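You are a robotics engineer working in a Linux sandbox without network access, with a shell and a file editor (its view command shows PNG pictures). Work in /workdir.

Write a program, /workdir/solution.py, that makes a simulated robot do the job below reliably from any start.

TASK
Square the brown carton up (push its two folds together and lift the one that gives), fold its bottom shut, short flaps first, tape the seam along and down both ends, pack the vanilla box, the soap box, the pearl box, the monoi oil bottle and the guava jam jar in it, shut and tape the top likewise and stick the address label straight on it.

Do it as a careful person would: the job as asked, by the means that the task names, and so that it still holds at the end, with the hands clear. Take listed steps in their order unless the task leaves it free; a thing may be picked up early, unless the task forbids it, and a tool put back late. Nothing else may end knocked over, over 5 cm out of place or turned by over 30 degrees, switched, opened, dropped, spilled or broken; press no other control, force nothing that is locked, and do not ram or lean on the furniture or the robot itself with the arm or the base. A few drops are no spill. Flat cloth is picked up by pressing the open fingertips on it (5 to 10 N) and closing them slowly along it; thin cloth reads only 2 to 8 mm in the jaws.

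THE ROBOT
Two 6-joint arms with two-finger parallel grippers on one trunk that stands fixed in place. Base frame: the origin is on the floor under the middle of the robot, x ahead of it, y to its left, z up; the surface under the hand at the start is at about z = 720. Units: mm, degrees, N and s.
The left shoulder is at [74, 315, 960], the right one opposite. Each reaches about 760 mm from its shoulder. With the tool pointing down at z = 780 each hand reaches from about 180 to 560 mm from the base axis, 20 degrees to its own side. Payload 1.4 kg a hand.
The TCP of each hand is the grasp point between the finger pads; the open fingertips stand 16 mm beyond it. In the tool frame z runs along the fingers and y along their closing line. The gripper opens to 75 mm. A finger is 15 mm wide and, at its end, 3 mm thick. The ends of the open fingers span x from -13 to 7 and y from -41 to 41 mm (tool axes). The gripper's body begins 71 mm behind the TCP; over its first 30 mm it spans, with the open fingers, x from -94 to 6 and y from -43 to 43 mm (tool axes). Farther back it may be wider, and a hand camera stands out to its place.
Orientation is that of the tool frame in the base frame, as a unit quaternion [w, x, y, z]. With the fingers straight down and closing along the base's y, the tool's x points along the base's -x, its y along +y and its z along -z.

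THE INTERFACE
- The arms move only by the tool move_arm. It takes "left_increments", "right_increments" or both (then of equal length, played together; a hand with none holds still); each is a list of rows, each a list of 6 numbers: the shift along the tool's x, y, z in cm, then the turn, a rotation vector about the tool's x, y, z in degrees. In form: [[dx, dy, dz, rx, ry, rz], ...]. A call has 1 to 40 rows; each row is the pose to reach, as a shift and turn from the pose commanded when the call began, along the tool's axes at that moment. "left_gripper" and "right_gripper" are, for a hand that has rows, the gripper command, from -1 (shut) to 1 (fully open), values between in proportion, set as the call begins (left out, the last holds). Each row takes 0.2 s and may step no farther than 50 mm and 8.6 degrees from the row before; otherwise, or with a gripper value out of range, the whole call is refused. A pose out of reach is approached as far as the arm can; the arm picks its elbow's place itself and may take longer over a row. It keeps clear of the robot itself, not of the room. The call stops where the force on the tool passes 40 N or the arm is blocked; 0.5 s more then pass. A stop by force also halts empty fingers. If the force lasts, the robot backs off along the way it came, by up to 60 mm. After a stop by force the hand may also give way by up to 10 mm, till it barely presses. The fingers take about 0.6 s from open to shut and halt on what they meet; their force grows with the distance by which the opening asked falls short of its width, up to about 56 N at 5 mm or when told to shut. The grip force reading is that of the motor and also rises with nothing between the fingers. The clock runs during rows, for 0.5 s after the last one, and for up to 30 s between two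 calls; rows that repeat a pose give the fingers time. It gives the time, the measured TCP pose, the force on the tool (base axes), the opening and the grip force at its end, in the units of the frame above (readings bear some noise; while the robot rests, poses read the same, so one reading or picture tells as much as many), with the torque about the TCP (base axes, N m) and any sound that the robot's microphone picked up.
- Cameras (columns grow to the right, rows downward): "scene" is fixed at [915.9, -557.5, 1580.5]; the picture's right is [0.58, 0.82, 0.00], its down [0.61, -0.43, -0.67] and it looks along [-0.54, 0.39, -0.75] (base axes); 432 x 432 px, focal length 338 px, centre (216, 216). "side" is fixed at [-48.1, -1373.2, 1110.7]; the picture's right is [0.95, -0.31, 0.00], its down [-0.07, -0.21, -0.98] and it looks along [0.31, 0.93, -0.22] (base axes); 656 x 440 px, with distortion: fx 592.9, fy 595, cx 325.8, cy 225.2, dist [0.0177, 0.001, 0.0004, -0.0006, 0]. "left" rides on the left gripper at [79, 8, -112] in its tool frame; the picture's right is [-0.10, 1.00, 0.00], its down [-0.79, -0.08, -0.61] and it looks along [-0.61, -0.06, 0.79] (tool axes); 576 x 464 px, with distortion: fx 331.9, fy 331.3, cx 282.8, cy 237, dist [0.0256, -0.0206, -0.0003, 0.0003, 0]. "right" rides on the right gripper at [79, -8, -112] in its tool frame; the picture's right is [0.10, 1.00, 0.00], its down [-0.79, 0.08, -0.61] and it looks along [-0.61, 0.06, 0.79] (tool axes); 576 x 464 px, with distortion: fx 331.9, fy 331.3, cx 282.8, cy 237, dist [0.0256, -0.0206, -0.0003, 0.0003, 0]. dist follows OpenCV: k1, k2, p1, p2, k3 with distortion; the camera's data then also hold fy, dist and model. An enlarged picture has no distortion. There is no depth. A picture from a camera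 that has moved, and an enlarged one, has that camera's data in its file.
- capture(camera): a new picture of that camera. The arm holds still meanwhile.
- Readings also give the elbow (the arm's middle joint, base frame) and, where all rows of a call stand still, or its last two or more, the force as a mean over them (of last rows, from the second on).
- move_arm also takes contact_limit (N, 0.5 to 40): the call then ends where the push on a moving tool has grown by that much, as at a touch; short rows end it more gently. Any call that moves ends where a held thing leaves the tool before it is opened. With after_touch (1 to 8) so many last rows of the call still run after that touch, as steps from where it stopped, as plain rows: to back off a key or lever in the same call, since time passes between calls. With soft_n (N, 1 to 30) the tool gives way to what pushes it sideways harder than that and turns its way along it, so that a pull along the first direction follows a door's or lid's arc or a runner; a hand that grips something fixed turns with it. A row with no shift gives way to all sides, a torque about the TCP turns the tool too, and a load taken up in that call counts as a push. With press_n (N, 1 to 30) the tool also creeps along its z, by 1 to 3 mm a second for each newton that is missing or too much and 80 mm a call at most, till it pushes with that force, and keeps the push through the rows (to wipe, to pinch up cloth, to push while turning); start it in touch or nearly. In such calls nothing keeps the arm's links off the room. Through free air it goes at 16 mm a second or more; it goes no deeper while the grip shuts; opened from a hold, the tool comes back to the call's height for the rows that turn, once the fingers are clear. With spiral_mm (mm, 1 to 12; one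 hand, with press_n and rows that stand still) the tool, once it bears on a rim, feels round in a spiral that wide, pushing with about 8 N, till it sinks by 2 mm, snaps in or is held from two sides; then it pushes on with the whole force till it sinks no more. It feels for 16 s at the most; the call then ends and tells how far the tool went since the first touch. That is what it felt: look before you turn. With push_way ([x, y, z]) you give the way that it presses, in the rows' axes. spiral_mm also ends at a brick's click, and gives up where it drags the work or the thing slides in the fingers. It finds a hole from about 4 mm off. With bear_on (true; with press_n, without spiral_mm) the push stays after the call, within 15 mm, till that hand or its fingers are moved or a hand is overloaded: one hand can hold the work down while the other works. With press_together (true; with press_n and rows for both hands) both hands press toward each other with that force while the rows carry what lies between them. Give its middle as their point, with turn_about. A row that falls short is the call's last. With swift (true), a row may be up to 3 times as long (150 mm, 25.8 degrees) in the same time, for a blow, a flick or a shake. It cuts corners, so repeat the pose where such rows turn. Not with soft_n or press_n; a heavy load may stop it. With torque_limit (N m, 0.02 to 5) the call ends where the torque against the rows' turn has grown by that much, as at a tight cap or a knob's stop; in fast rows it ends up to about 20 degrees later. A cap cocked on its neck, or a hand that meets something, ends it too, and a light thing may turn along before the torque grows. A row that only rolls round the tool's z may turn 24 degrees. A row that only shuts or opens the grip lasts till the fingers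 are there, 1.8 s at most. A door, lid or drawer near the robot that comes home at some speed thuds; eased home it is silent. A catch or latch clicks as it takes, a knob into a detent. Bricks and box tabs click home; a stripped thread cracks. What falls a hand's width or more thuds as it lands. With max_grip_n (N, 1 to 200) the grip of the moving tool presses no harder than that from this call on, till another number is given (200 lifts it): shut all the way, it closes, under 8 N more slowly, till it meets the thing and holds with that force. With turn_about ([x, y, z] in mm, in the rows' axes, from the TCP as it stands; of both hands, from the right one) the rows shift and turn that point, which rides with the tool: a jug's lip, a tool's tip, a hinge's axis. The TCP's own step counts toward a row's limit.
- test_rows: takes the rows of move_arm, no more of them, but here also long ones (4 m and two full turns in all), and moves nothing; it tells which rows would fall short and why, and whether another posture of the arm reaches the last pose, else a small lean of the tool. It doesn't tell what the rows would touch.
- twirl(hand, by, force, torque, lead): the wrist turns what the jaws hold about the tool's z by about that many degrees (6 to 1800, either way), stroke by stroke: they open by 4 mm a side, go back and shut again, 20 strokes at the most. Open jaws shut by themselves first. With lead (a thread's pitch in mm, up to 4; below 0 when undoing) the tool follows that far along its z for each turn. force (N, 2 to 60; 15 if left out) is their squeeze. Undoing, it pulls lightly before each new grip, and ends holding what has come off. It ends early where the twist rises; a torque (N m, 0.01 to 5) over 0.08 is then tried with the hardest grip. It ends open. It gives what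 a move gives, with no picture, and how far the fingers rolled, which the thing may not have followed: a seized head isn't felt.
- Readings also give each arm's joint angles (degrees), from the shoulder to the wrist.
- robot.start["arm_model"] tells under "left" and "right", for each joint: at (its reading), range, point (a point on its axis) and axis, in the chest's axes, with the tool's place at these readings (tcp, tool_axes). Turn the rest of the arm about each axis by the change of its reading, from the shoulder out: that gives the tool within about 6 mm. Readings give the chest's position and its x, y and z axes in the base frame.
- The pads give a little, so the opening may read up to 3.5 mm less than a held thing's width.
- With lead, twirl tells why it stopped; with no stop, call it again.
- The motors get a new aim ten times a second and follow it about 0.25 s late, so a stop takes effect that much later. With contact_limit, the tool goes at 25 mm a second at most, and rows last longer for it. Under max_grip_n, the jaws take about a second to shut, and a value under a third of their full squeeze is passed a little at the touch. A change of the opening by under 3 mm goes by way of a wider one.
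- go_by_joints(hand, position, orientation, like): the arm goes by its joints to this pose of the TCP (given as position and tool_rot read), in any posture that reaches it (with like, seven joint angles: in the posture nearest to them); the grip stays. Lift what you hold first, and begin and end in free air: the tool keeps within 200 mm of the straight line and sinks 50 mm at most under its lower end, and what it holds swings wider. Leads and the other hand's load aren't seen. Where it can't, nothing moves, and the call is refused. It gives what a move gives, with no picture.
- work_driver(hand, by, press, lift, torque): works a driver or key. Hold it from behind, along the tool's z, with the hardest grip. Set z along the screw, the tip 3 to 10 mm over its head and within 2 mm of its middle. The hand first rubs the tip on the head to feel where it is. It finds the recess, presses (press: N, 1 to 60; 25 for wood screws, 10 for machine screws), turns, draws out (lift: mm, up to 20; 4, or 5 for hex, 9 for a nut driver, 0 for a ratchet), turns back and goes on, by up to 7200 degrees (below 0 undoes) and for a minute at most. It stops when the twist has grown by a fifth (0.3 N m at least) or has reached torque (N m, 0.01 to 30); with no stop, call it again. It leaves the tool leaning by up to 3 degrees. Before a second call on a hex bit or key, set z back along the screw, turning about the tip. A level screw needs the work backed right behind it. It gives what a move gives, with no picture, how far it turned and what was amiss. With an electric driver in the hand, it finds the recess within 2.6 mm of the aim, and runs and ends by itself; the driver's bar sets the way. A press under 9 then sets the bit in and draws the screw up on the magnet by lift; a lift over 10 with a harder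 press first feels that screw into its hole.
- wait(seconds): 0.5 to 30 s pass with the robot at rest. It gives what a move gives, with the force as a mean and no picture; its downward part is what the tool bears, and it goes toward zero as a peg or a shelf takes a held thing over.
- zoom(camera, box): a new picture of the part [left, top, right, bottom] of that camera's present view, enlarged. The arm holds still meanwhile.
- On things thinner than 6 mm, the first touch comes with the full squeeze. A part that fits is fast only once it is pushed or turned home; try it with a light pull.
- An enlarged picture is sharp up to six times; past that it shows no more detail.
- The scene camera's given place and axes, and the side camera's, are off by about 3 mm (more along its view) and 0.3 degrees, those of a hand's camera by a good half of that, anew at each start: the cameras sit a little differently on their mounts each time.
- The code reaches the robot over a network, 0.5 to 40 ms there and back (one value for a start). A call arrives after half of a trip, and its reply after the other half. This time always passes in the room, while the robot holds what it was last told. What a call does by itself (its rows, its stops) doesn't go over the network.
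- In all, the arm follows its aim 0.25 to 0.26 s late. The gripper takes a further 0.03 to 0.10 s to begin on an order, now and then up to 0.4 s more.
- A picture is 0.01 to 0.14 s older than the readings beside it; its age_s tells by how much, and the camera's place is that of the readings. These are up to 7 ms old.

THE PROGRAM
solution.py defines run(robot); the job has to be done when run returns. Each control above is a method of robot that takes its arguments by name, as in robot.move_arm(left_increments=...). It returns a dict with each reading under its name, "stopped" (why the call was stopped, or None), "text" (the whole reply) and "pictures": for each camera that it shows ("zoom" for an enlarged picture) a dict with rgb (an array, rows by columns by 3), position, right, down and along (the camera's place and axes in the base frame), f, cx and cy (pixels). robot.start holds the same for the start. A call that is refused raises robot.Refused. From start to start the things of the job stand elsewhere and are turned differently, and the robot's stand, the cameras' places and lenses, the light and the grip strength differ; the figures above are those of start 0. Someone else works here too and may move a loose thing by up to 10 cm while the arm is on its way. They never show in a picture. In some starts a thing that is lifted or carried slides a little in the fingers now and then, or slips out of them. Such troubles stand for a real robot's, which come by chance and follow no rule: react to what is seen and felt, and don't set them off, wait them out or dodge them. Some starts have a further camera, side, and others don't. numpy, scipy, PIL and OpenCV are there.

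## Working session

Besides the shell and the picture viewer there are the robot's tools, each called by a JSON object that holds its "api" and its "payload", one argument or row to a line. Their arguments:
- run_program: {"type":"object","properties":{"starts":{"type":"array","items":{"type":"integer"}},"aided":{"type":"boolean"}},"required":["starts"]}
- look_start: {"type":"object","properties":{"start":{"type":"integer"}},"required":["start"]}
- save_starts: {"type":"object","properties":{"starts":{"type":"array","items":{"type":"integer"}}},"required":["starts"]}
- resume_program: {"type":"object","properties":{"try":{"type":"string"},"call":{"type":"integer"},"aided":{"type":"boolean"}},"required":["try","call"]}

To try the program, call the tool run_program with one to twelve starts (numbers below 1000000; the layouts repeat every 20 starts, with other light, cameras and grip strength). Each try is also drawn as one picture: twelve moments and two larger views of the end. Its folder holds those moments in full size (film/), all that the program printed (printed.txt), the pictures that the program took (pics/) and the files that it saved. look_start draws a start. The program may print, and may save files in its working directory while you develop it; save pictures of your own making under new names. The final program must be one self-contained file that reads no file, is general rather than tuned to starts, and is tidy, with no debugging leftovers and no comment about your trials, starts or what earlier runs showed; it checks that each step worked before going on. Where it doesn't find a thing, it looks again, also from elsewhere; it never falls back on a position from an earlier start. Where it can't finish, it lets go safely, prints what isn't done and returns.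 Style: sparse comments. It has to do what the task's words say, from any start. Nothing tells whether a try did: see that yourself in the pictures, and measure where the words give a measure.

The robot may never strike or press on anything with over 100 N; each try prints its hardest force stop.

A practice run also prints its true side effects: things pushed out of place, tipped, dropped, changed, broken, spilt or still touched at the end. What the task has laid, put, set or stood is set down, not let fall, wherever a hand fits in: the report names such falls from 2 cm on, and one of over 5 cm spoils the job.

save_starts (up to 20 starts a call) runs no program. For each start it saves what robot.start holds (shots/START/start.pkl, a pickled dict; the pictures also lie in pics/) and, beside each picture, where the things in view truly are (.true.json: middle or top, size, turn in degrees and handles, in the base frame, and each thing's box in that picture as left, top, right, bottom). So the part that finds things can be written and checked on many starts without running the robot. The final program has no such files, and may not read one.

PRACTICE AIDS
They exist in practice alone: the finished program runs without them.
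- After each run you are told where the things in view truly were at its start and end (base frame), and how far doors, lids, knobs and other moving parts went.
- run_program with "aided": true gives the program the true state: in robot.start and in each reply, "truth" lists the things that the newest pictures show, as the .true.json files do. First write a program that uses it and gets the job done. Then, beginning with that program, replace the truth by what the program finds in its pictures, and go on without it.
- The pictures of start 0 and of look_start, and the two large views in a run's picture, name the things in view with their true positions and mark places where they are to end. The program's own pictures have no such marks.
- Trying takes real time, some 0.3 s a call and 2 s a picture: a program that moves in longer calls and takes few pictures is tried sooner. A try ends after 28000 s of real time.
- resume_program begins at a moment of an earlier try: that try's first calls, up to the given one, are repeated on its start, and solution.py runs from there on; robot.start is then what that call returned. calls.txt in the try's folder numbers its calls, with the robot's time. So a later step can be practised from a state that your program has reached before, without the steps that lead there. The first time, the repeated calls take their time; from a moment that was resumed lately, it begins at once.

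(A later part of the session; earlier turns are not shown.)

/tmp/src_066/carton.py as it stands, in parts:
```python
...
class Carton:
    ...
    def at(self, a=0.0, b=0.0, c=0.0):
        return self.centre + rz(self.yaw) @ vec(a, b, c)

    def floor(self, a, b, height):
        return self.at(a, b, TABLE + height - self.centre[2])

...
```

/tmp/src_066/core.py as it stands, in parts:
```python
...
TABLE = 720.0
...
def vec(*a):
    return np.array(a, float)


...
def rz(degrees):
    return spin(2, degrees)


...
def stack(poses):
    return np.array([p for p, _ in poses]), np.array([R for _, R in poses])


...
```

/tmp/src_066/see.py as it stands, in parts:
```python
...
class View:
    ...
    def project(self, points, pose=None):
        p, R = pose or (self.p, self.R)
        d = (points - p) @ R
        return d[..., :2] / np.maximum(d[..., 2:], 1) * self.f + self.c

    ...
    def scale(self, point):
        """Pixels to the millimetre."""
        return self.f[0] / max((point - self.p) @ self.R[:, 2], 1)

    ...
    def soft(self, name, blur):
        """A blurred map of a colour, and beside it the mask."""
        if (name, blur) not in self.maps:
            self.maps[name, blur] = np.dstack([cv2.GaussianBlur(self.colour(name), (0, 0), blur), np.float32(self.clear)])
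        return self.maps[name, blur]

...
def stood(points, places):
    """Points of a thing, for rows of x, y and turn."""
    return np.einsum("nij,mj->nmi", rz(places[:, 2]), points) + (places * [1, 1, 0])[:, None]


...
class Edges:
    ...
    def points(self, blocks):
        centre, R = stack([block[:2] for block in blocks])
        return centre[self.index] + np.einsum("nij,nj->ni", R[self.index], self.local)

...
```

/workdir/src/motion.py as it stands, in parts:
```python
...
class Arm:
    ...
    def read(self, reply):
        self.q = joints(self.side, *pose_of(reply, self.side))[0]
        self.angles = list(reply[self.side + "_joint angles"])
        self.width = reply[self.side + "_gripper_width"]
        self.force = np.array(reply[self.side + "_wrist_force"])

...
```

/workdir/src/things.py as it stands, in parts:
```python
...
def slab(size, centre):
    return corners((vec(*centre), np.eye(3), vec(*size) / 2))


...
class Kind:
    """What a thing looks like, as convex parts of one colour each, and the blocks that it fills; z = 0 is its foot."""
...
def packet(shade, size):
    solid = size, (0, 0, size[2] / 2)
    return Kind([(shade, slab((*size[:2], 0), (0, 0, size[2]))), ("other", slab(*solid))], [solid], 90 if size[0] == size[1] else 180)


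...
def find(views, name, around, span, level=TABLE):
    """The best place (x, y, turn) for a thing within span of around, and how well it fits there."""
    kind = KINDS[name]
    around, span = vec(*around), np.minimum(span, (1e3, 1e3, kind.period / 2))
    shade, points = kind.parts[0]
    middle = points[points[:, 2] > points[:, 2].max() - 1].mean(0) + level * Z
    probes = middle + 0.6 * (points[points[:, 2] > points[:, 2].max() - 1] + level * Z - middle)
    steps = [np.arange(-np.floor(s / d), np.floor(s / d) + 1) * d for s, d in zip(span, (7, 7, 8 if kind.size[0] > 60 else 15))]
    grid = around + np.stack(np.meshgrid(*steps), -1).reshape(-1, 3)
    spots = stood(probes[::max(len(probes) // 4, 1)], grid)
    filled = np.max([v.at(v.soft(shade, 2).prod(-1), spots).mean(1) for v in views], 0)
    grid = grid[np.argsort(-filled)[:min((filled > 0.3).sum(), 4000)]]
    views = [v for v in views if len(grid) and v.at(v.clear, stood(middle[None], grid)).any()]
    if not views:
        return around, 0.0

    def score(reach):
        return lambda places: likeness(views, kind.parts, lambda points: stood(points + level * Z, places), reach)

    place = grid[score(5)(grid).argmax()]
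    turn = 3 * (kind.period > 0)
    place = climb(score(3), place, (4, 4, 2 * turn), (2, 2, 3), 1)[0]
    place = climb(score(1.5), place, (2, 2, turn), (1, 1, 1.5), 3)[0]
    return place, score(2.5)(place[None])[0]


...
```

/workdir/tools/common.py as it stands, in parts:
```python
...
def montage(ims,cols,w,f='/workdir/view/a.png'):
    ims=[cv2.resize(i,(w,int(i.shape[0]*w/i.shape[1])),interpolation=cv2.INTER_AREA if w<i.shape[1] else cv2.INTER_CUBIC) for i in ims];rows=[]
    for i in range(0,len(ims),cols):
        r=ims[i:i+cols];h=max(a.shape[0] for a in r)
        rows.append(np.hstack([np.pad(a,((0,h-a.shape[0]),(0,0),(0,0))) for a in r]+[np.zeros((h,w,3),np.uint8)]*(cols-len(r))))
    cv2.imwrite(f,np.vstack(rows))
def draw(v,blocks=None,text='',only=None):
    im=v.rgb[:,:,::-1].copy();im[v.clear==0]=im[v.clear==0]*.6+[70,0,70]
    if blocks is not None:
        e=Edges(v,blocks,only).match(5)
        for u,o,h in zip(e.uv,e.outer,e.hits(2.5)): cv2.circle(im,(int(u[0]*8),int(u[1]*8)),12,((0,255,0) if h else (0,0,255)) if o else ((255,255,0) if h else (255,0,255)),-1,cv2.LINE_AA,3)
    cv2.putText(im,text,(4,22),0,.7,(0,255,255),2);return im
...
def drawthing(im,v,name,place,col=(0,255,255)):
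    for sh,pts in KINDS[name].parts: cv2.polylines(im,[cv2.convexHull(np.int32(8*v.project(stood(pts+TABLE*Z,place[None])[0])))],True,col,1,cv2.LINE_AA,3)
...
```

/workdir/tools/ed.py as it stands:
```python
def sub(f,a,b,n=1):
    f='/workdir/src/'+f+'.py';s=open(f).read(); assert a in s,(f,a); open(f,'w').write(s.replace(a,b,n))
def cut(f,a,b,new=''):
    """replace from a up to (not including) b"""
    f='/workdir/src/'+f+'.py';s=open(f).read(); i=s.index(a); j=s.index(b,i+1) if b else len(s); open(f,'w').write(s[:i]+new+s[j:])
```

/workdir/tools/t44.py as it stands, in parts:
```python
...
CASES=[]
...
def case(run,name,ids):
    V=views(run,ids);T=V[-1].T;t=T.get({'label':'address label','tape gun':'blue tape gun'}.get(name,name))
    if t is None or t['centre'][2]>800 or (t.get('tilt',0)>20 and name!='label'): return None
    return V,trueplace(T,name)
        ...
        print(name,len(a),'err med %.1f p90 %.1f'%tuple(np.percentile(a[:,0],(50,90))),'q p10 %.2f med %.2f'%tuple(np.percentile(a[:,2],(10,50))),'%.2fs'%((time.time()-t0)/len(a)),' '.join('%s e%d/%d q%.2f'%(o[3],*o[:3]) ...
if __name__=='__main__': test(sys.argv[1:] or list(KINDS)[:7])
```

```bash
cd /workdir; cat src/see.py; cat tools/common.py; cat src/dev.py; cat src/exp.py
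```

```text
# Seeing

def band(x, low, high, soft):
    return np.clip(np.minimum(x - low, high - x) / soft + 0.5, 0, 1)


COLOURS = {  # hue, saturation, value
    "table": ((95, 195), (0.11, 0.7), (0.1, 0.85)),
    "card": ((19, 49), (0.25, 0.8), (0.1, 0.93)),
    "tape": ((12, 36), (0.58, 2), (0.15, 2)),
    "orange": ((10, 38), (0.38, 2), (0.1, 2)),
    "blue": ((203, 238), (0.42, 2), (0.16, 2)),
    "pink": ((290, 372), (0.1, 0.65), (0.3, 2)),
    "yellow": ((38, 68), (0.35, 2), (0.3, 2)),
    "gold": ((26, 66), (0.3, 2), (0.15, 2)),
    "warm": ((340, 430), (0.4, 2), (0.08, 2)),
    "red": ((345, 378), (0.55, 2), (0.14, 2)),
    "white": ((-99, 999), (-1, 0.24), (0.6, 2)),
    "dark": ((-99, 999), (-1, 2), (-1, 0.2)),
}


class View:
    """A picture without distortion, with its camera's place and a mask of what the robot hides."""

    def __init__(self, picture, name):
        self.name = name
        self.rgb = np.ascontiguousarray(picture["rgb"][..., :3])
        self.f = vec(picture["f"], picture.get("fy", picture["f"]))
        self.c = vec(picture["cx"], picture["cy"]) - 0.5
        if picture.get("dist") is not None:
            K = np.array([[self.f[0], 0, self.c[0]], [0, self.f[1], self.c[1]], [0, 0, 1]])
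            self.rgb = cv2.undistort(self.rgb, K, np.array(picture["dist"], float))
        self.p = np.array(picture["position"], float)
        self.R = Rotation.from_matrix(np.column_stack([picture[k] for k in ("right", "down", "along")])).as_matrix()
        self.size = vec(*self.rgb.shape[1::-1])
        self.clear = np.zeros(self.rgb.shape[:2], np.uint8)
        self.clear[4:-4, 4:-4] = 1
        self.maps = {}

    def project(self, points, pose=None):
        p, R = pose or (self.p, self.R)
        d = (points - p) @ R
        return d[..., :2] / np.maximum(d[..., 2:], 1) * self.f + self.c

    def ray(self, uv):
        return unit(np.concatenate([(uv - self.c) / self.f, np.ones_like(uv[..., :1])], -1) @ self.R.T)

    def on_level(self, uv, z):
        ray = self.ray(np.asarray(uv, float))
        return self.p + ray * (z - self.p[2]) / np.minimum(ray[..., 2:], -0.02)

    def scale(self, point):
        """Pixels to the millimetre."""
        return self.f[0] / max((point - self.p) @ self.R[:, 2], 1)

    def outline(self, points):
        return cv2.convexHull(np.int32(np.clip(self.project(points), -3000, 3000)))

    def hide(self, points, rim=0):
        if ((points - self.p) @ self.R[:, 2]).max() > 5:
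            cv2.fillConvexPoly(self.clear, self.outline(points), 0)
            if rim:
                cv2.polylines(self.clear, [self.outline(points)], True, 0, 2 * rim)

    def hide_balls(self, balls):
        depth = (balls[:, :3] - self.p) @ self.R[:, 2]
        for uv, r, d in zip(self.project(balls[:, :3]), balls[:, 3] + 9, depth):
            if d > r and abs(uv).max() < 3000:
                cv2.circle(self.clear, (int(uv[0]), int(uv[1])), int(1.1 * self.f[0] * r / d), 0, -1)

    def colour(self, name):
        return colour(cv2.GaussianBlur(self.rgb, (0, 0), 0.8), name)

    def soft(self, name, blur):
        """A blurred map of a colour, and beside it the mask."""
        if (name, blur) not in self.maps:
            self.maps[name, blur] = np.dstack([cv2.GaussianBlur(self.colour(name), (0, 0), blur), np.float32(self.clear)])
        return self.maps[name, blur]

    def at(self, image, points):
        uv = np.rint(self.project(points)).astype(int)
        return image[np.clip(uv[..., 1], 0, len(image) - 1), np.clip(uv[..., 0], 0, image.shape[1] - 1)]


def colour(rgb, name):
    if name == "other":
        return 1 - colour(rgb, "table")
    h, s, v = np.moveaxis(cv2.cvtColor(np.float32(rgb) / 255, cv2.COLOR_RGB2HSV), -1, 0)
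    hue, saturation, value = COLOURS[name]
    h = np.where(h + 360 < hue[1] + 10, h + 360, h) if 360 < hue[1] < 500 else h
    return band(h, *hue, 8) * band(s, *saturation, 0.08) * band(v, *value, 0.06)


def climb(score, centre, span, step, rounds=4):
    """The best place on a grid, then on finer grids about it. score takes rows of parameters."""
    centre, step = np.array(centre, float), np.array(step, float)
    counts = np.ceil(np.divide(span, step))
    for _ in range(rounds):
        grid = centre + np.array(list(itertools.product(*(np.arange(-n, n + 1) for n in counts)))) * step
        values = np.concatenate([score(grid[k:k + 2000]) for k in range(0, len(grid), 2000)])
        centre = grid[values > values.max() - 0.002].mean(0) if counts.max() <= 2 else grid[values.argmax()]
        counts, step = np.minimum(counts, 2), step / 2
    return centre, values.max()


def stood(points, places):
    """Points of a thing, for rows of x, y and turn."""
    return np.einsum("nij,mj->nmi", rz(places[:, 2]), points) + (places * [1, 1, 0])[:, None]


def cast(blocks, origin, rays):
    """Distance along each ray to the first block, and the normal there."""
    centre, R, half = (np.array(part) for part in zip(*blocks))
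    o = np.einsum("bi,bij->bj", origin - centre, R)
    d = np.einsum("ni,bij->nbj", rays, R) + 1e-9
    near, far = (-np.sign(d) * half - o) / d, (np.sign(d) * half - o) / d
    t = np.where((near.max(-1) < far.min(-1)) & (near.max(-1) > 0), near.max(-1), 1e5)
    rows, first = np.arange(len(rays)), t.argmin(1)
    face = near[rows, first].argmax(-1)
    return t[rows, first], R[first, :, face] * -np.sign(d[rows, first, face])[:, None]


class Edges:
    """Points on the edges of some blocks that a view shows, and where the picture has them."""

    def __init__(self, view, blocks, only=None, spacing=11):
        self.view = view
        index, local, along, outward = [], [], [], []
        for n, (centre, R, half) in enumerate(blocks):
            eye = (view.p - centre) @ R
            for k, si, sj in itertools.product(range(3), (-1, 1), (-1, 1)) if only is None or n in only else ():
                i, j = (k + 1) % 3, (k + 2) % 3
                if half[k] > 10 and (si * eye[i] > half[i]) != (sj * eye[j] > half[j]):
                    points = np.zeros((int(2 * half[k] / spacing), 3))
                    points[:, i], points[:, j], points[:, k] = si * half[i], sj * half[j], np.linspace(6 - half[k], half[k] - 6, len(points))
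                    local.append(points)
                    index += [n] * len(points)
                    along += [R[:, k]] * len(points)
                    outward += [si * R[:, i] + sj * R[:, j]] * len(points)
        self.index, self.local, along = np.array(index), np.vstack(local), np.array(along)
        points = self.points(blocks)
        distance = np.linalg.norm(points - view.p, axis=1)
        out = unit(np.cross(along, points - view.p))
        out *= np.sign((out * outward).sum(1))[:, None]
        rays = [unit(points + k * out - view.p) for k in (-5, 0.4, 5)]
        (t0, n0), (t1, _), (t2, n2) = (cast(blocks, view.p, r) for r in rays)
        outer = (t2 > 1e4) & (t1 > 1e4)
        crease = (t0 < 1e4) & (t2 < 1e4) & (((n0 * n2).sum(1) < 0.8) | (abs(((rays[2] * t2[:, None] - rays[0] * t0[:, None]) * n0).sum(1)) > 7))
        uv = view.project(points)
        tangent = view.project(points + along) - uv
        normal = unit(np.column_stack([-tangent[:, 1], tangent[:, 0]]))
        normal *= np.sign(((view.project(points + out) - uv) * normal).sum(1))[:, None]
        keep = (t1 > distance - 4) & (outer | crease) & (view.at(view.clear, points) > 0) & ((points - view.p) @ view.R[:, 2] > 40)
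        self.index, self.local, self.uv, self.normal, self.outer = (a[keep] for a in (self.index, self.local, uv, normal, outer))
        self.step = np.linalg.norm(tangent[keep], axis=1)

    def points(self, blocks):
        centre, R = stack([block[:2] for block in blocks])
        return centre[self.index] + np.einsum("nij,nj->ni", R[self.index], self.local)

    def match(self, reach):
        """Looks along each normal for the step from cardboard to something else, or between two faces."""
        self.weight = self.found = self.offset = np.zeros(len(self.uv))
        if not len(self.uv):
            return self
        s = np.arange(-int(reach) - 5, int(reach) + 6, dtype=float)
        line = self.uv[:, None] + s[:, None] * self.normal[:, None]
        beside = (self.normal[:, ::-1] * [1, -1] * self.step[:, None])[:, None]
        rgb = np.mean([cv2.remap(self.view.rgb, np.float32(line + k * beside), None, cv2.INTER_LINEAR) for k in (-4, -2, 0, 2, 4)], 0)
        clear = cv2.remap(self.view.clear, np.float32(line), None, cv2.INTER_NEAREST)
        slope = np.linalg.norm(gaussian_filter1d(rgb, 0.9, axis=1, order=1), axis=2)[:, 4:-4]
        contrast = slope / (gaussian_filter1d(rgb.max(2), 2, axis=1)[:, 4:-4] + 25)
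        card = colour(rgb, "card")
        inside, outside = (card[:, :-8] + card[:, 2:-6]) / 2, (card[:, 8:] + card[:, 6:-2]) / 2
        kind = np.where(self.outer[:, None], inside * (1 - 0.85 * outside), 0.5 * np.maximum(inside, outside) * (reach < 8))
        peak = (slope >= np.roll(slope, 1, 1)) & (slope > np.roll(slope, -1, 1))
        strength = (contrast ** 2 / (contrast ** 2 + 0.04 ** 2) * kind * peak * clear[:, :-8] * clear[:, 8:])[:, 1:-1]
        rows, k = np.arange(len(strength)), (strength * np.exp(-(s[5:-5] / reach) ** 2)).argmax(1)
        a, b, c = (slope[rows, k + i] for i in range(3))
        self.offset = s[k + 5] + np.clip(0.5 * (a - c) / (a - 2 * b + c - 1e-9), -0.5, 0.5)
        self.weight = strength[rows, k]
        self.found = (self.uv * self.normal).sum(1) + self.offset
        return self

    def miss(self, blocks, pose=None):
        return (self.view.project(self.points(blocks), pose) * self.normal).sum(1) - self.found

    def hits(self, within):
        return (self.weight > 0.15) & (abs(self.offset) < within)


def solve(miss, weight, x, origin, spread, soft, rounds=3):
    """Robust least squares with a prior; gives the parameters and their information matrix."""
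    x = np.array(x, float)
    for _ in range(rounds):
        r = miss(x)
        J = np.column_stack([(miss(x + 0.02 * e) - r) / 0.02 for e in np.eye(len(x))])
        w = weight / (soft ** 2 + r ** 2)
        H = J.T @ (w[:, None] * J)
        x -= np.linalg.solve(H + np.diag(spread ** -2.0), J.T @ (w * r) + (x - origin) / spread ** 2)
    return x, H


def nudged(pose, by):
    return pose[0] + by[:3], from_rotvec(by[3:]) @ pose[1]


def difference(a, b):
    return np.r_[a[0] - b[0], rotvec(a[1] @ b[1].T)]
import pickle,json,glob,sys,os,zlib,time
for _f in 'core body motion see carton eyes things work fold tape pack job'.split():
    if os.path.exists(f'/workdir/src/{_f}.py'): exec(compile(open(f'/workdir/src/{_f}.py').read(),_f+'.py','exec'))
STEPS=[s for _,ss in STAGES for s in ss]
np.set_printoptions(precision=1,suppress=True,linewidth=200)
def start(s): return pickle.load(open(f'/workdir/shots/{s}/start.pkl','rb'))
def truth(s):
    T={}
    for c in ['scene','left','right','side']:
        f=f'/workdir/shots/{s}/pics/000_{c}.true.json'
        if os.path.exists(f):
            for t in json.load(open(f))['things']: T.setdefault(t['name'],t)
    return T
def flat(T):
    if 'brown carton' in T: t=T['brown carton'];return vec(*t['centre'][:2],t['yaw']+90)
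    t=T['brown carton back wall'];a=t['axis'];yaw=np.degrees(np.arctan2(-a[1],-a[0]))
    return vec(*(vec(*t['centre'])+rz(yaw)@vec(0,170,-10))[:2],yaw)
def load(f): return pickle.loads(zlib.decompress(open(f,'rb').read()))
def asview(d):
    v=View.__new__(View);v.__dict__.update(d);v.maps={};return v
def montage(ims,cols,w,f='/workdir/view/a.png'):
    ims=[cv2.resize(i,(w,int(i.shape[0]*w/i.shape[1])),interpolation=cv2.INTER_AREA if w<i.shape[1] else cv2.INTER_CUBIC) for i in ims];rows=[]
    for i in range(0,len(ims),cols):
        r=ims[i:i+cols];h=max(a.shape[0] for a in r)
        rows.append(np.hstack([np.pad(a,((0,h-a.shape[0]),(0,0),(0,0))) for a in r]+[np.zeros((h,w,3),np.uint8)]*(cols-len(r))))
    cv2.imwrite(f,np.vstack(rows))
def draw(v,blocks=None,text='',only=None):
    im=v.rgb[:,:,::-1].copy();im[v.clear==0]=im[v.clear==0]*.6+[70,0,70]
    if blocks is not None:
        e=Edges(v,blocks,only).match(5)
        for u,o,h in zip(e.uv,e.outer,e.hits(2.5)): cv2.circle(im,(int(u[0]*8),int(u[1]*8)),12,((0,255,0) if h else (0,0,255)) if o else ((255,255,0) if h else (255,0,255)),-1,cv2.LINE_AA,3)
    cv2.putText(im,text,(4,22),0,.7,(0,255,255),2);return im
GUNS={0:(424,-371,10),1:(374,-421,10),5:(435,-401,17)}
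def trueplace(T,name):
    t=T.get({'label':'address label','tape gun':'blue tape gun'}.get(name,name))
    return None if t is None else vec(*t['centre'][:2],t['yaw']+90*(name=='label'))
def drawthing(im,v,name,place,col=(0,255,255)):
    for sh,pts in KINDS[name].parts: cv2.polylines(im,[cv2.convexHull(np.int32(8*v.project(stood(pts+TABLE*Z,place[None])[0])))],True,col,1,cv2.LINE_AA,3)
def views(run,ids):
    out=[]
    for i in ids:
        d=load(glob.glob('/workdir/runs/%s*/v%03d.pkz'%(run,i))[0]);v=asview(d[0]);v.T=d[1];v.guess=d[2];v.places=d[3];v.call=d[4];v.who=d[5];out.append(v)
    return out
def ascarton(d):
    c=Carton.__new__(Carton);c.__dict__.update(d);return c
def trueflaps(T,c):
    out=np.full(4,np.nan)
    for n,t in T.items():
        if n.endswith('flap') and t['pivot'][2]>c.centre[2]+20:
            d=vec(*t['pivot'])-c.centre;out[np.argmax([unit(d*[1,1,0])@c.outward(k) for k in range(4)])]=t['now']
    return out
def groups(run):
    V=views(run,sorted(int(f[-7:-4]) for f in glob.glob('/workdir/runs/%s*/v*.pkz'%run)));G=[]
    for v in V:
        if 'see_carton' not in v.who or 'look' in v.who: continue
        if v.name=='scene':G.append([v])
        elif G:G[-1].append(v)
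    return G


import time, pickle, sys, zlib, traceback
np.set_printoptions(precision=1, suppress=True, linewidth=220)
LOG = open('log.txt', 'w')
def log(*a): print(*a, file=LOG, flush=True)
STD = ('position','tool_rot','wrist_force','moment','gripper_width','finger_force','joint angles','elbow','chest','clock','allow a turn','mean force','stops so far')
TRUTH = {}
NOW = {'clock': 0, 'n': 0, 'truth': [], 'shot': 0, 'ang': {}}
VIEWS = []
def I(v): return ','.join('%d' % round(x) for x in np.ravel(v))
class Counted:
    def __init__(self, robot): self.r = robot; self.see(robot.start)
    def see(self, r):
        NOW['clock'] = r.get('clock', NOW['clock'])
        if 'truth' in r: NOW['truth'] = r['truth']
        for t in r.get('truth', []): TRUTH[t['name']] = dict(t, n=NOW['n'])
    def __getattr__(self, k):
        a = getattr(self.r, k)
        if k in ('start', 'Refused'): return a
        def f(*x, **kw):
            NOW['n'] += 1
            r = a(*x, **kw); self.see(r)
            e = [l for l in r['text'].split('\n') if l and not any(k in l.split(':')[0] for k in STD)]
            if e and k not in ('zoom', 'capture'): log('  !', NOW['clock'], [x[:160] for x in e])
            return r
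        return f
import types
sys.modules['sol'] = _M = types.ModuleType('sol')
for _c in [c for c in list(globals().values()) if isinstance(c, type) and c.__module__ == Arm.__module__]: _c.__module__ = 'sol'; setattr(_M, _c.__name__, _c)
def keep(name, obj):
    open(name + '.pkz', 'wb').write(zlib.compress(pickle.dumps(obj), 1))
def plain(v): return dict(v.__dict__, maps={})
def changes():
    out = []
    for t in sorted(NOW['truth'], key=lambda t: t['name']):
        w = t['name'].split()
        if w[0] == 'brown' and len(w) > 2: n, v, tol = ''.join(x[0] for x in w[2:]), vec(t.get('now', 0)), 1.5
        elif 'centre' in t: n, v, tol = w[0][:4], vec(*t['centre'], t.get('yaw', 0), t.get('tilt', 0)), 2.5
        else: continue
        if n not in ('lw', 'bw') and (n not in NOW['ang'] or abs(NOW['ang'][n] - v).max() > tol): NOW['ang'][n] = v; out.append(n + '=' + I(v))
    return ' '.join(out)
def hook(cls, name, after):
    old = getattr(cls, name)
    def new(self, *a, **k):
        r = old(self, *a, **k); after(self, r, a, k); return r
    setattr(cls, name, new)
def caller():
    return '/'.join('/'.join(f.name for f in traceback.extract_stack()[:-1] if f.name not in ('new', 'go', 'caller', '<lambda>', 'run', 'play', '<listcomp>', '<module>', 'moved_', 'chose_', 'saw_', 'shot_') and f.name[0] != '_' and 'run' not in f.name and f.name != 'main').split('/')[-2:])
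def moved_(g, r, a, k):
    k = dict(k, **dict(zip(SIGN, a)))
    lead = lambda m: np.linalg.norm(m.told[0] - forward(m.side, m.q)[0])
    log('m%d t%d' % (NOW['n'], NOW['clock']), caller(), *['%s e%s F%s' % (s[0], I(m.miss), I(m.force)) + ' w%d' % m.width * (len(m.held) > 0) + ' L%d' % lead(m) * int(lead(m) > 80) for s, m in g.arm.items() if k.get(s) is not None], roller_true(g), changes() if not roller_true(g) else re.sub(r'blue=\S* ?', '', changes()))
def shot_(g, r, a, k):
    NOW['shot'] += 1; r.id = NOW['shot']; r.arms = {s: (m.pose, m.hold, m.width, m.aim) for s, m in g.arm.items()}
    keep('v%03d' % r.id, (plain(r), dict(TRUTH), g.carton and g.carton.__dict__, dict(g.places), NOW['n'], caller()))
def chose_(g, r, a, k):
    if not any(f.name in ('lookout', 'plan_roller', 'make_room', 'choose', 'plan_turn', 'short_room', 'slot_room', 'tape_room') for f in traceback.extract_stack()): log('  choose', caller(), [I(x) if not isinstance(x, (str, tuple)) else x for x in r[0]], '%.0f' % r[1])
SHARES = []
def saw_(g, r, a, k):
    c = g.carton; s = '/'.join('%d' % (100 * x) for x in SHARES); SHARES.clear(); log('  SAW v%d' % NOW['shot'], s, c.stance, c.place, 'w%.0f' % c.walls, I(c.flaps[0]), I(c.flaps[1]), 'off %.0f' % r, changes())
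hook(Mover, 'grip', lambda g, r, a, k: a[1] == 0 and log('  grip %s %.1f' % (a[0], r)))
hook(Mover, 'move', moved_); hook(Looker, 'zoom', shot_); hook(Looker, 'shoot', shot_); hook(Mover, 'choose', chose_); hook(Bench, 'see_carton', saw_)
def _spy(name, fmt):
    old = globals()[name]
    def new(*a, **k):
        r = old(*a, **k); log('  ' + name, fmt(r, a)); return r
    globals()[name] = new
_fit = fit_carton
def fit_carton(*a, **k):
    r = _fit(*a, **k); SHARES.append(r[1]); return r
_spy('find', lambda r, a: '%s %s %.2f v%s' % (a[1], r[0], r[1], [getattr(v, 'id', 0) for v in a[0]]))
STEPS = [s for _, ss in STAGES for s in ss]
def play(cls, robot, steps, resume=None):
    """steps: names of methods (or (name, args)); resume: (run, index) goes on after that many steps."""
    first = 0
    if resume:
        state, NOW_, T = pickle.loads(zlib.decompress(open('/workdir/runs/%s/ck%02d.pkz' % resume, 'rb').read()))
        NOW.update(NOW_); TRUTH.update(T); first = resume[1]
        g = cls.__new__(cls); g.__dict__.update(state); g.robot = Counted(robot); g.take(robot.start)
        for o, d in ((g, dict(gun_rest=g.places['tape gun'], gun_fell=False, homes={s: home_pose(s, 0) for s in SIGN})), (g.left, dict(gripped=0, unsure=False)), (g.right, dict(gripped=0, unsure=False))):
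            for a, b in d.items(): o.__dict__.setdefault(a, b)
    else: g = cls(Counted(robot))
    try:
        for k, step in list(enumerate(steps))[first:]:
            name, *args = step if isinstance(step, tuple) else (step,)
            t = time.process_time(); log('== %d %s' % (k, name))
            name(g) if callable(name) else getattr(g, name)(*args)
            keep('ck%02d' % (k + 1), ({a: b for a, b in g.__dict__.items() if a != 'robot'}, NOW, TRUTH))
            log('== ck%02d call %d t%d cpu %.0f %s' % (k + 1, NOW['n'], NOW['clock'], time.process_time() - t, time.strftime('%H:%M:%S')))
    except Exception:
        log(traceback.format_exc()[-900:]); print(traceback.format_exc()[-200:])
        try: g.give_up()
        except Exception: log(traceback.format_exc()[-900:])
    return g
def gun_true(t, R0):
    from scipy.optimize import least_squares
    c, h = vec(*t['centre']), vec(*t['handles'][0])
    def f(r):
        R = from_rotvec(r) @ R0
        return np.r_[R @ vec(-94, -15, 0) - (h - c), np.degrees(np.arccos(R[2, 2])) - t['tilt'], wrap(heading(R[:, 0]) - t['yaw']) * np.hypot(*R[:2, 0])]
    R = from_rotvec(least_squares(f, np.zeros(3)).x) @ R0
    return c - R @ vec(0, 0, 29), R
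def roller_true(g):
    """true roller in the true carton's frame, its bank, and the roller as reckoned in the reckoned carton's frame"""
    if not (g.right.laden and 'blue tape gun' in TRUTH and 'brown carton' in TRUTH): return ''
    c, pose, hold, t = g.carton, g.right.pose, g.right.hold, TRUTH['brown carton']
    p, R = pose[0] + pose[1] @ hold[0], pose[1] @ hold[1]
    if R[2, 0] > -0.5: return ''
    pt, Rt = gun_true(TRUTH['blue tape gun'], R)
    yaw = c.yaw + wrap(t['yaw'] - c.yaw, 180); b = rz(yaw) @ Y; s = np.sign((vec(*t['centre']) - c.centre) @ b)
    ct = c.moved(np.r_[(vec(*t['centre']) - s * (rz(yaw) @ vec(-85 * np.cos(np.radians(c.walls)), 87, 0)))[:2], yaw])
    return 'T[%s b%d] R[%s]' % (I((pt + Rt @ ROLLER - ct.top(0, 0, 0)) @ rz(yaw)), round(np.degrees(np.arcsin(Rt[2, 2]))), I((p + R @ ROLLER - c.top(0, 0, 0)) @ rz(c.yaw)))
hook(Taper, 'see_gun', lambda g, r, a, k: log('  GUN v%d q%.2f' % (NOW['shot'], r), roller_true(g)))
def run(robot):
    log(time.strftime('%H:%M:%S'))
    g=play(Packer,robot,STEPS)
```

```bash
cd /workdir; cat > tools/t45.py <<'E'
exec(open('tools/t44.py').read().split("if __name__")[0])
name=sys.argv[1];ims=[]
for run,n,ids,q0 in CASES:
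    if n!=name: continue
    c=case(run,n,ids)
    if c is None: continue
    V,t=c;v=V[-1] if len(V)==1 else V[1]
    im=v.rgb[:,:,::-1].copy();im[v.clear==0]=im[v.clear==0]*.6+[70,0,70]
    u=v.project(vec(*t[:2],TABLE+20));r=int(95*v.scale(vec(*t[:2],TABLE+20)))
    im=np.pad(im,((300,300),(300,300),(0,0)));u=(u+300).astype(int)
    im=im[max(u[1]-r,0):u[1]+r,max(u[0]-r,0):u[0]+r]
    if im.size==0: continue
    im=cv2.resize(im,(200,200));cv2.putText(im,'%s:%d %.2f'%(run[-2:],v.id,q0),(2,14),0,.5,(0,255,255),1);ims.append(im)
montage(ims[:28],7,200)
E
OMP_NUM_THREADS=1 python3 tools/t45.py 'vanilla box'; cp view/a.png view/b.png;  OMP_NUM_THREADS=1 python3 tools/t45.py 'pearl box'
```

```text
(no output)
```

View /workdir/view/b.png

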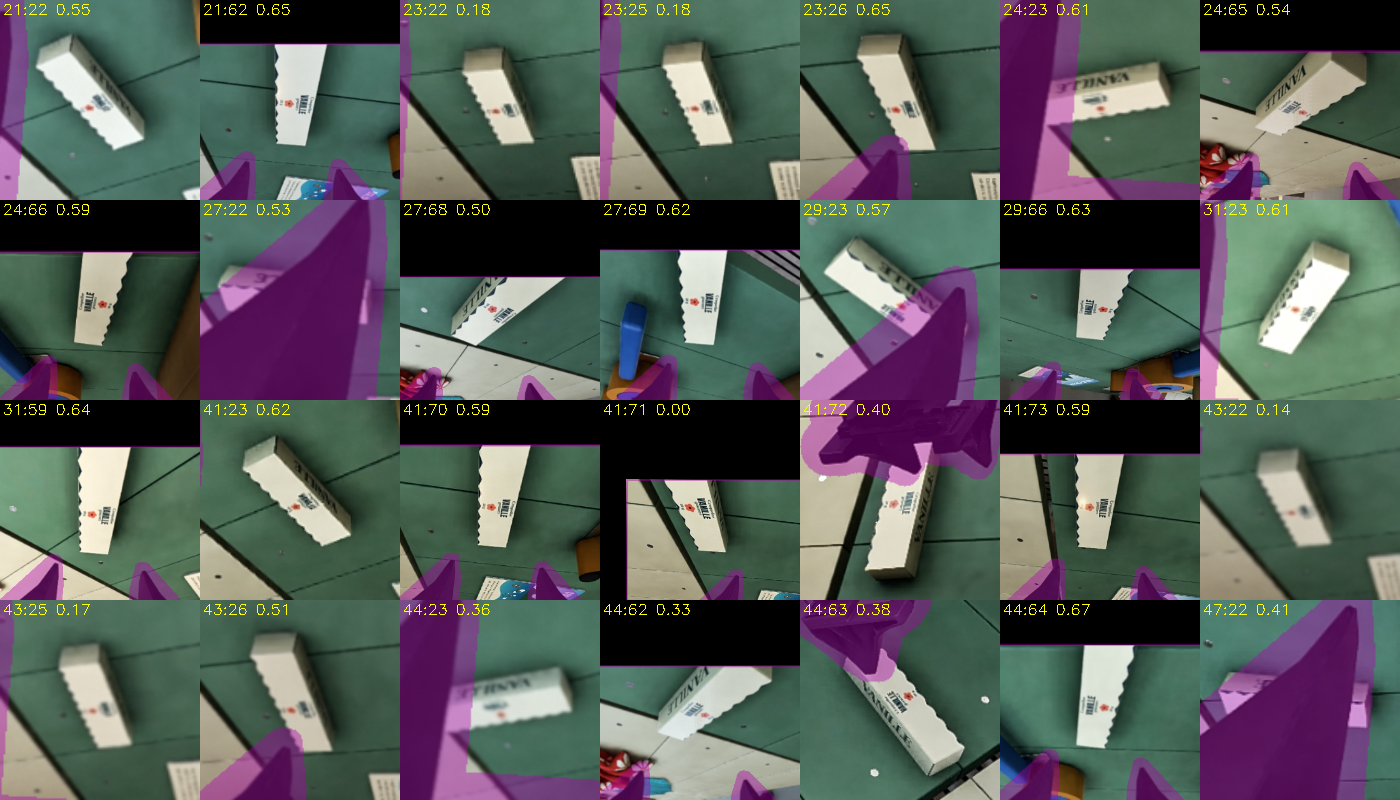

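View /workdir/view/a.png

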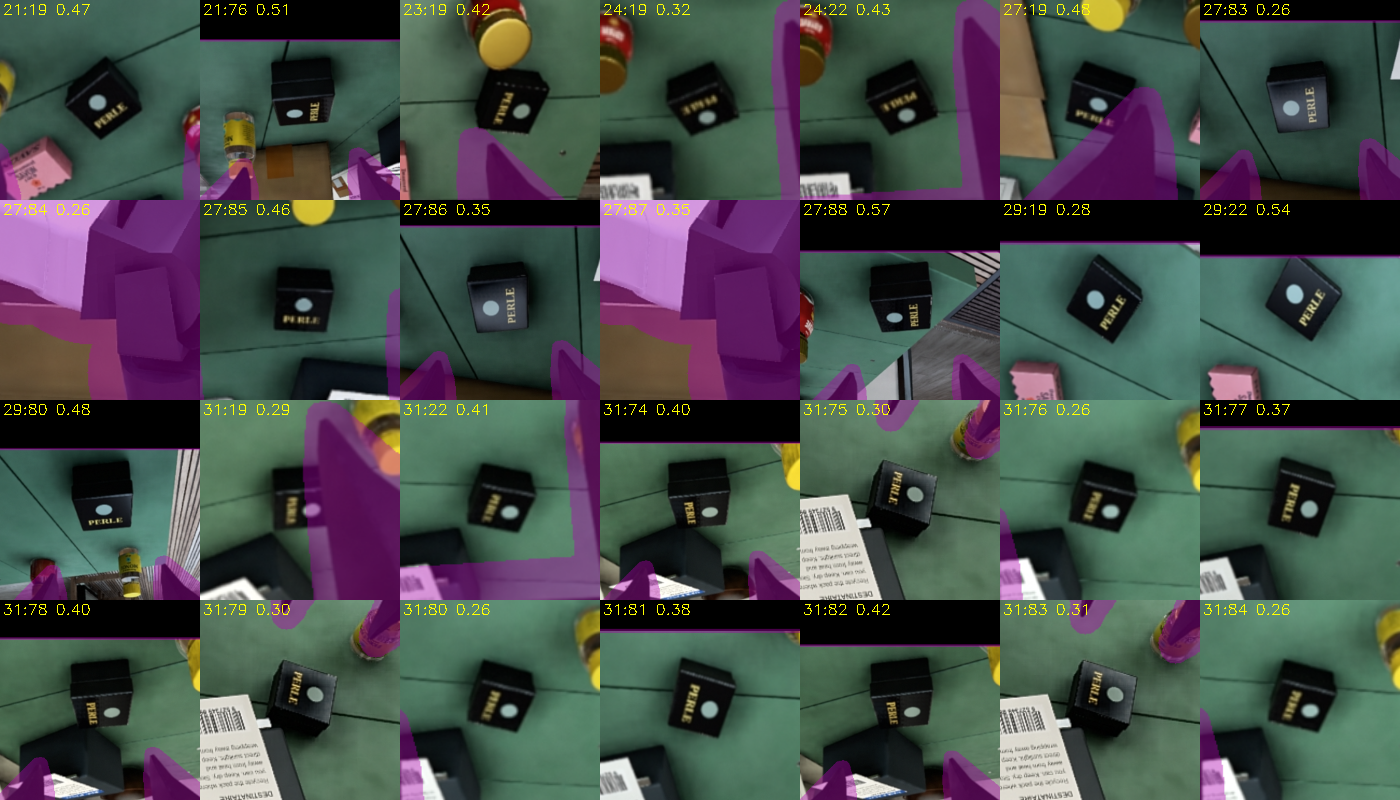

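```bash
cd /workdir; cp -r src src_bak_0615; cat > /tmp/e.py <<'E'
exec(open('tools/ed.py').read())
cut('things','''    shade, points = kind.parts[0]
    middle =''','''    views = [v for v in views if len(grid)''','''    shade, points = kind.parts[0]
    middle, half = (points.max(0) + points.min(0)) / 2 + level * Z, np.ptp(points, axis=0) / 2
    steps = [np.arange(-np.floor(s / d), np.floor(s / d) + 1) * d for s, d in zip(span, (7, 7, 8 if kind.size[0] > 60 else 15))]
    grid = around + np.stack(np.meshgrid(*steps), -1).reshape(-1, 3)
    inner, outer = (stood(middle + size * (rz(np.arange(0, 360, 60)) @ X), grid) for size in (0.6 * half, half + 24))
    filled = np.max([v.at(image, inner).mean(1) - 0.75 * v.at(image, outer).mean(1) for v in views for image in [v.soft(shade, 2).prod(-1)]], 0)
    grid = grid[np.argsort(-filled)[:min((filled > 0.1).sum(), 3000)]]
''')
sub('things','''    return Kind([(shade, slab((*size[:2], 0), (0, 0, size[2]))), ("other", slab(*solid))], [solid], 90 if size[0] == size[1] else 180)''',
'''    parts = [(shade, slab((*size[:2], 0), (0, 0, size[2]))), (shade, slab(*solid)), ("other", slab(*solid))]
    return Kind(parts[shade == "dark":], [solid], 90 if size[0] == size[1] else 180)''')
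E
python3 /tmp/e.py; cat tools/ed.py; sed -n '/^def find(/,/^def find_gun/p' src/things.py
(OMP_NUM_THREADS=1 python3 tools/t44.py 'vanilla box' 'soap box' 'label' > /tmp/a.txt &  OMP_NUM_THREADS=1 python3 tools/t44.py 'pearl box' 'monoi oil bottle' 'guava jam jar' 'tape gun' > /tmp/b.txt; wait); cat /tmp/a.txt /tmp/b.txt
```

```text
def sub(f,a,b,n=1):
    f='/workdir/src/'+f+'.py';s=open(f).read(); assert a in s,(f,a); open(f,'w').write(s.replace(a,b,n))
def cut(f,a,b,new=''):
    """replace from a up to (not including) b"""
    f='/workdir/src/'+f+'.py';s=open(f).read(); i=s.index(a); j=s.index(b,i+1) if b else len(s); open(f,'w').write(s[:i]+new+s[j:])
def find(views, name, around, span, level=TABLE):
    """The best place (x, y, turn) for a thing within span of around, and how well it fits there."""
    kind = KINDS[name]
    around, span = vec(*around), np.minimum(span, (1e3, 1e3, kind.period / 2))
    shade, points = kind.parts[0]
    middle, half = (points.max(0) + points.min(0)) / 2 + level * Z, np.ptp(points, axis=0) / 2
    steps = [np.arange(-np.floor(s / d), np.floor(s / d) + 1) * d for s, d in zip(span, (7, 7, 8 if kind.size[0] > 60 else 15))]
    grid = around + np.stack(np.meshgrid(*steps), -1).reshape(-1, 3)
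    inner, outer = (stood(middle + size * (rz(np.arange(0, 360, 60)) @ X), grid) for size in (0.6 * half, half + 24))
    filled = np.max([v.at(image, inner).mean(1) - 0.75 * v.at(image, outer).mean(1) for v in views for image in [v.soft(shade, 2).prod(-1)]], 0)
    grid = grid[np.argsort(-filled)[:min((filled > 0.1).sum(), 3000)]]
    views = [v for v in views if len(grid) and v.at(v.clear, stood(middle[None], grid)).any()]
    if not views:
        return around, 0.0

    def score(reach):
        return lambda places: likeness(views, kind.parts, lambda points: stood(points + level * Z, places), reach)

    place = grid[score(5)(grid).argmax()]
    turn = 3 * (kind.period > 0)
    place = climb(score(3), place, (4, 4, 2 * turn), (2, 2, 3), 1)[0]
    place = climb(score(1.5), place, (2, 2, turn), (1, 1, 1.5), 3)[0]
    return place, score(2.5)(place[None])[0]


def find_gun(view, pose, hold):
vanilla box 56 err med 5.5 p90 37.2 q p10 0.32 med 0.56 1.38s 24:66 e10/0 q0.59 27:68 e10/1 q0.52 29:66 e13/0 q0.63 31:25 e7/0 q0.57 31:59 e14/0 q0.71 41:71 e22/0 q0.45 41:71 e7/0 q0.36 43:24 e8/0 q0.46 43:23 e7/0 q0.60 44:25 e2/3 q0.33 44:62 e15/1 q0.32 44:62 e19/4 q0.33 51:25 e7/0 q0.56 51:59 e10/0 q0.72 63:66 e3/0 q0.33 63:68 e101/3 q0.23 63:68 e2/1 q0.20 63:69 e25/0 q0.33 63:70 e159/0 q0.34 63:71 e168/0 q0.34 63:72 e143/0 q0.29 63:73 e48/1 q0.24 63:74 e169/0 q0.28 71:58 e14/0 q0.73
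soap box 30 err med 2.5 p90 5.4 q p10 0.48 med 0.62 1.35s 23:21 e9/0 q0.44
label 22 err med 3.1 p90 7.8 q p10 0.45 med 0.54 1.47s 23:21 e8/1 q0.41 24:21 e7/0 q0.45 27:21 e10/11 q0.24 66:137 e7/0 q0.54
pearl box 83 err med 2.2 p90 4.5 q p10 0.37 med 0.46 0.83s 31:87 e2/0 q0.35 51:73 e3/6 q0.34 51:74 e2/5 q0.39 51:77 e1/7 q0.32 51:81 e2/6 q0.35 51:85 e3/6 q0.32 51:89 e2/7 q0.31 51:90 e2/5 q0.39 66:91 e5/4 q0.34
monoi oil bottle 24 err med 2.4 p90 4.9 q p10 0.52 med 0.64 0.50s 23:21 e11/0 q0.42
guava jam jar 26 err med 2.4 p90 5.0 q p10 0.42 med 0.46 0.60s 23:21 e9/0 q0.42
tape gun 50 err med 4.1 p90 8.4 q p10 0.48 med 0.55 1.44s 29:50 e7/1 q0.49 31:47 e8/0 q0.58 31:122 e12/1 q0.53 31:136 e81/163 q0.53 31:143 e83/164 q0.54 31:144 e9/0 q0.60 31:158 e7/1 q0.57 44:50 e7/1 q0.51 47:54 e7/1 q0.54 71:46 e11/0 q0.55
```

```bash
cd /workdir; cat > tools/t46.py <<'E'
exec(open('tools/t44.py').read().split("if __name__")[0])
name=sys.argv[1];ims=[]
for a in sys.argv[2:]:
  for run,n,ids,q0 in CASES:
    if n!=name or a!=run[-2:]+':'+str(ids[0]): continue
    V,t=case(run,n,ids)
    p,q=find(V,name,t,(100,100,180));p2,q2=find(V,name,t,(7,7,8))
    for v in V[:2]:
        im=draw(v,None,'%s v%d q%.2f/%.2f'%(a,v.id,q,q2));drawthing(im,v,name,t,(0,0,255));drawthing(im,v,name,p);ims.append(im)
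    break
montage(ims,4,400)
E
OMP_NUM_THREADS=1 python3 tools/t46.py 'vanilla box' 31:59 71:58 29:66 24:66 63:66 63:68 63:69 63:70 44:62
```

```text
(no output)
```

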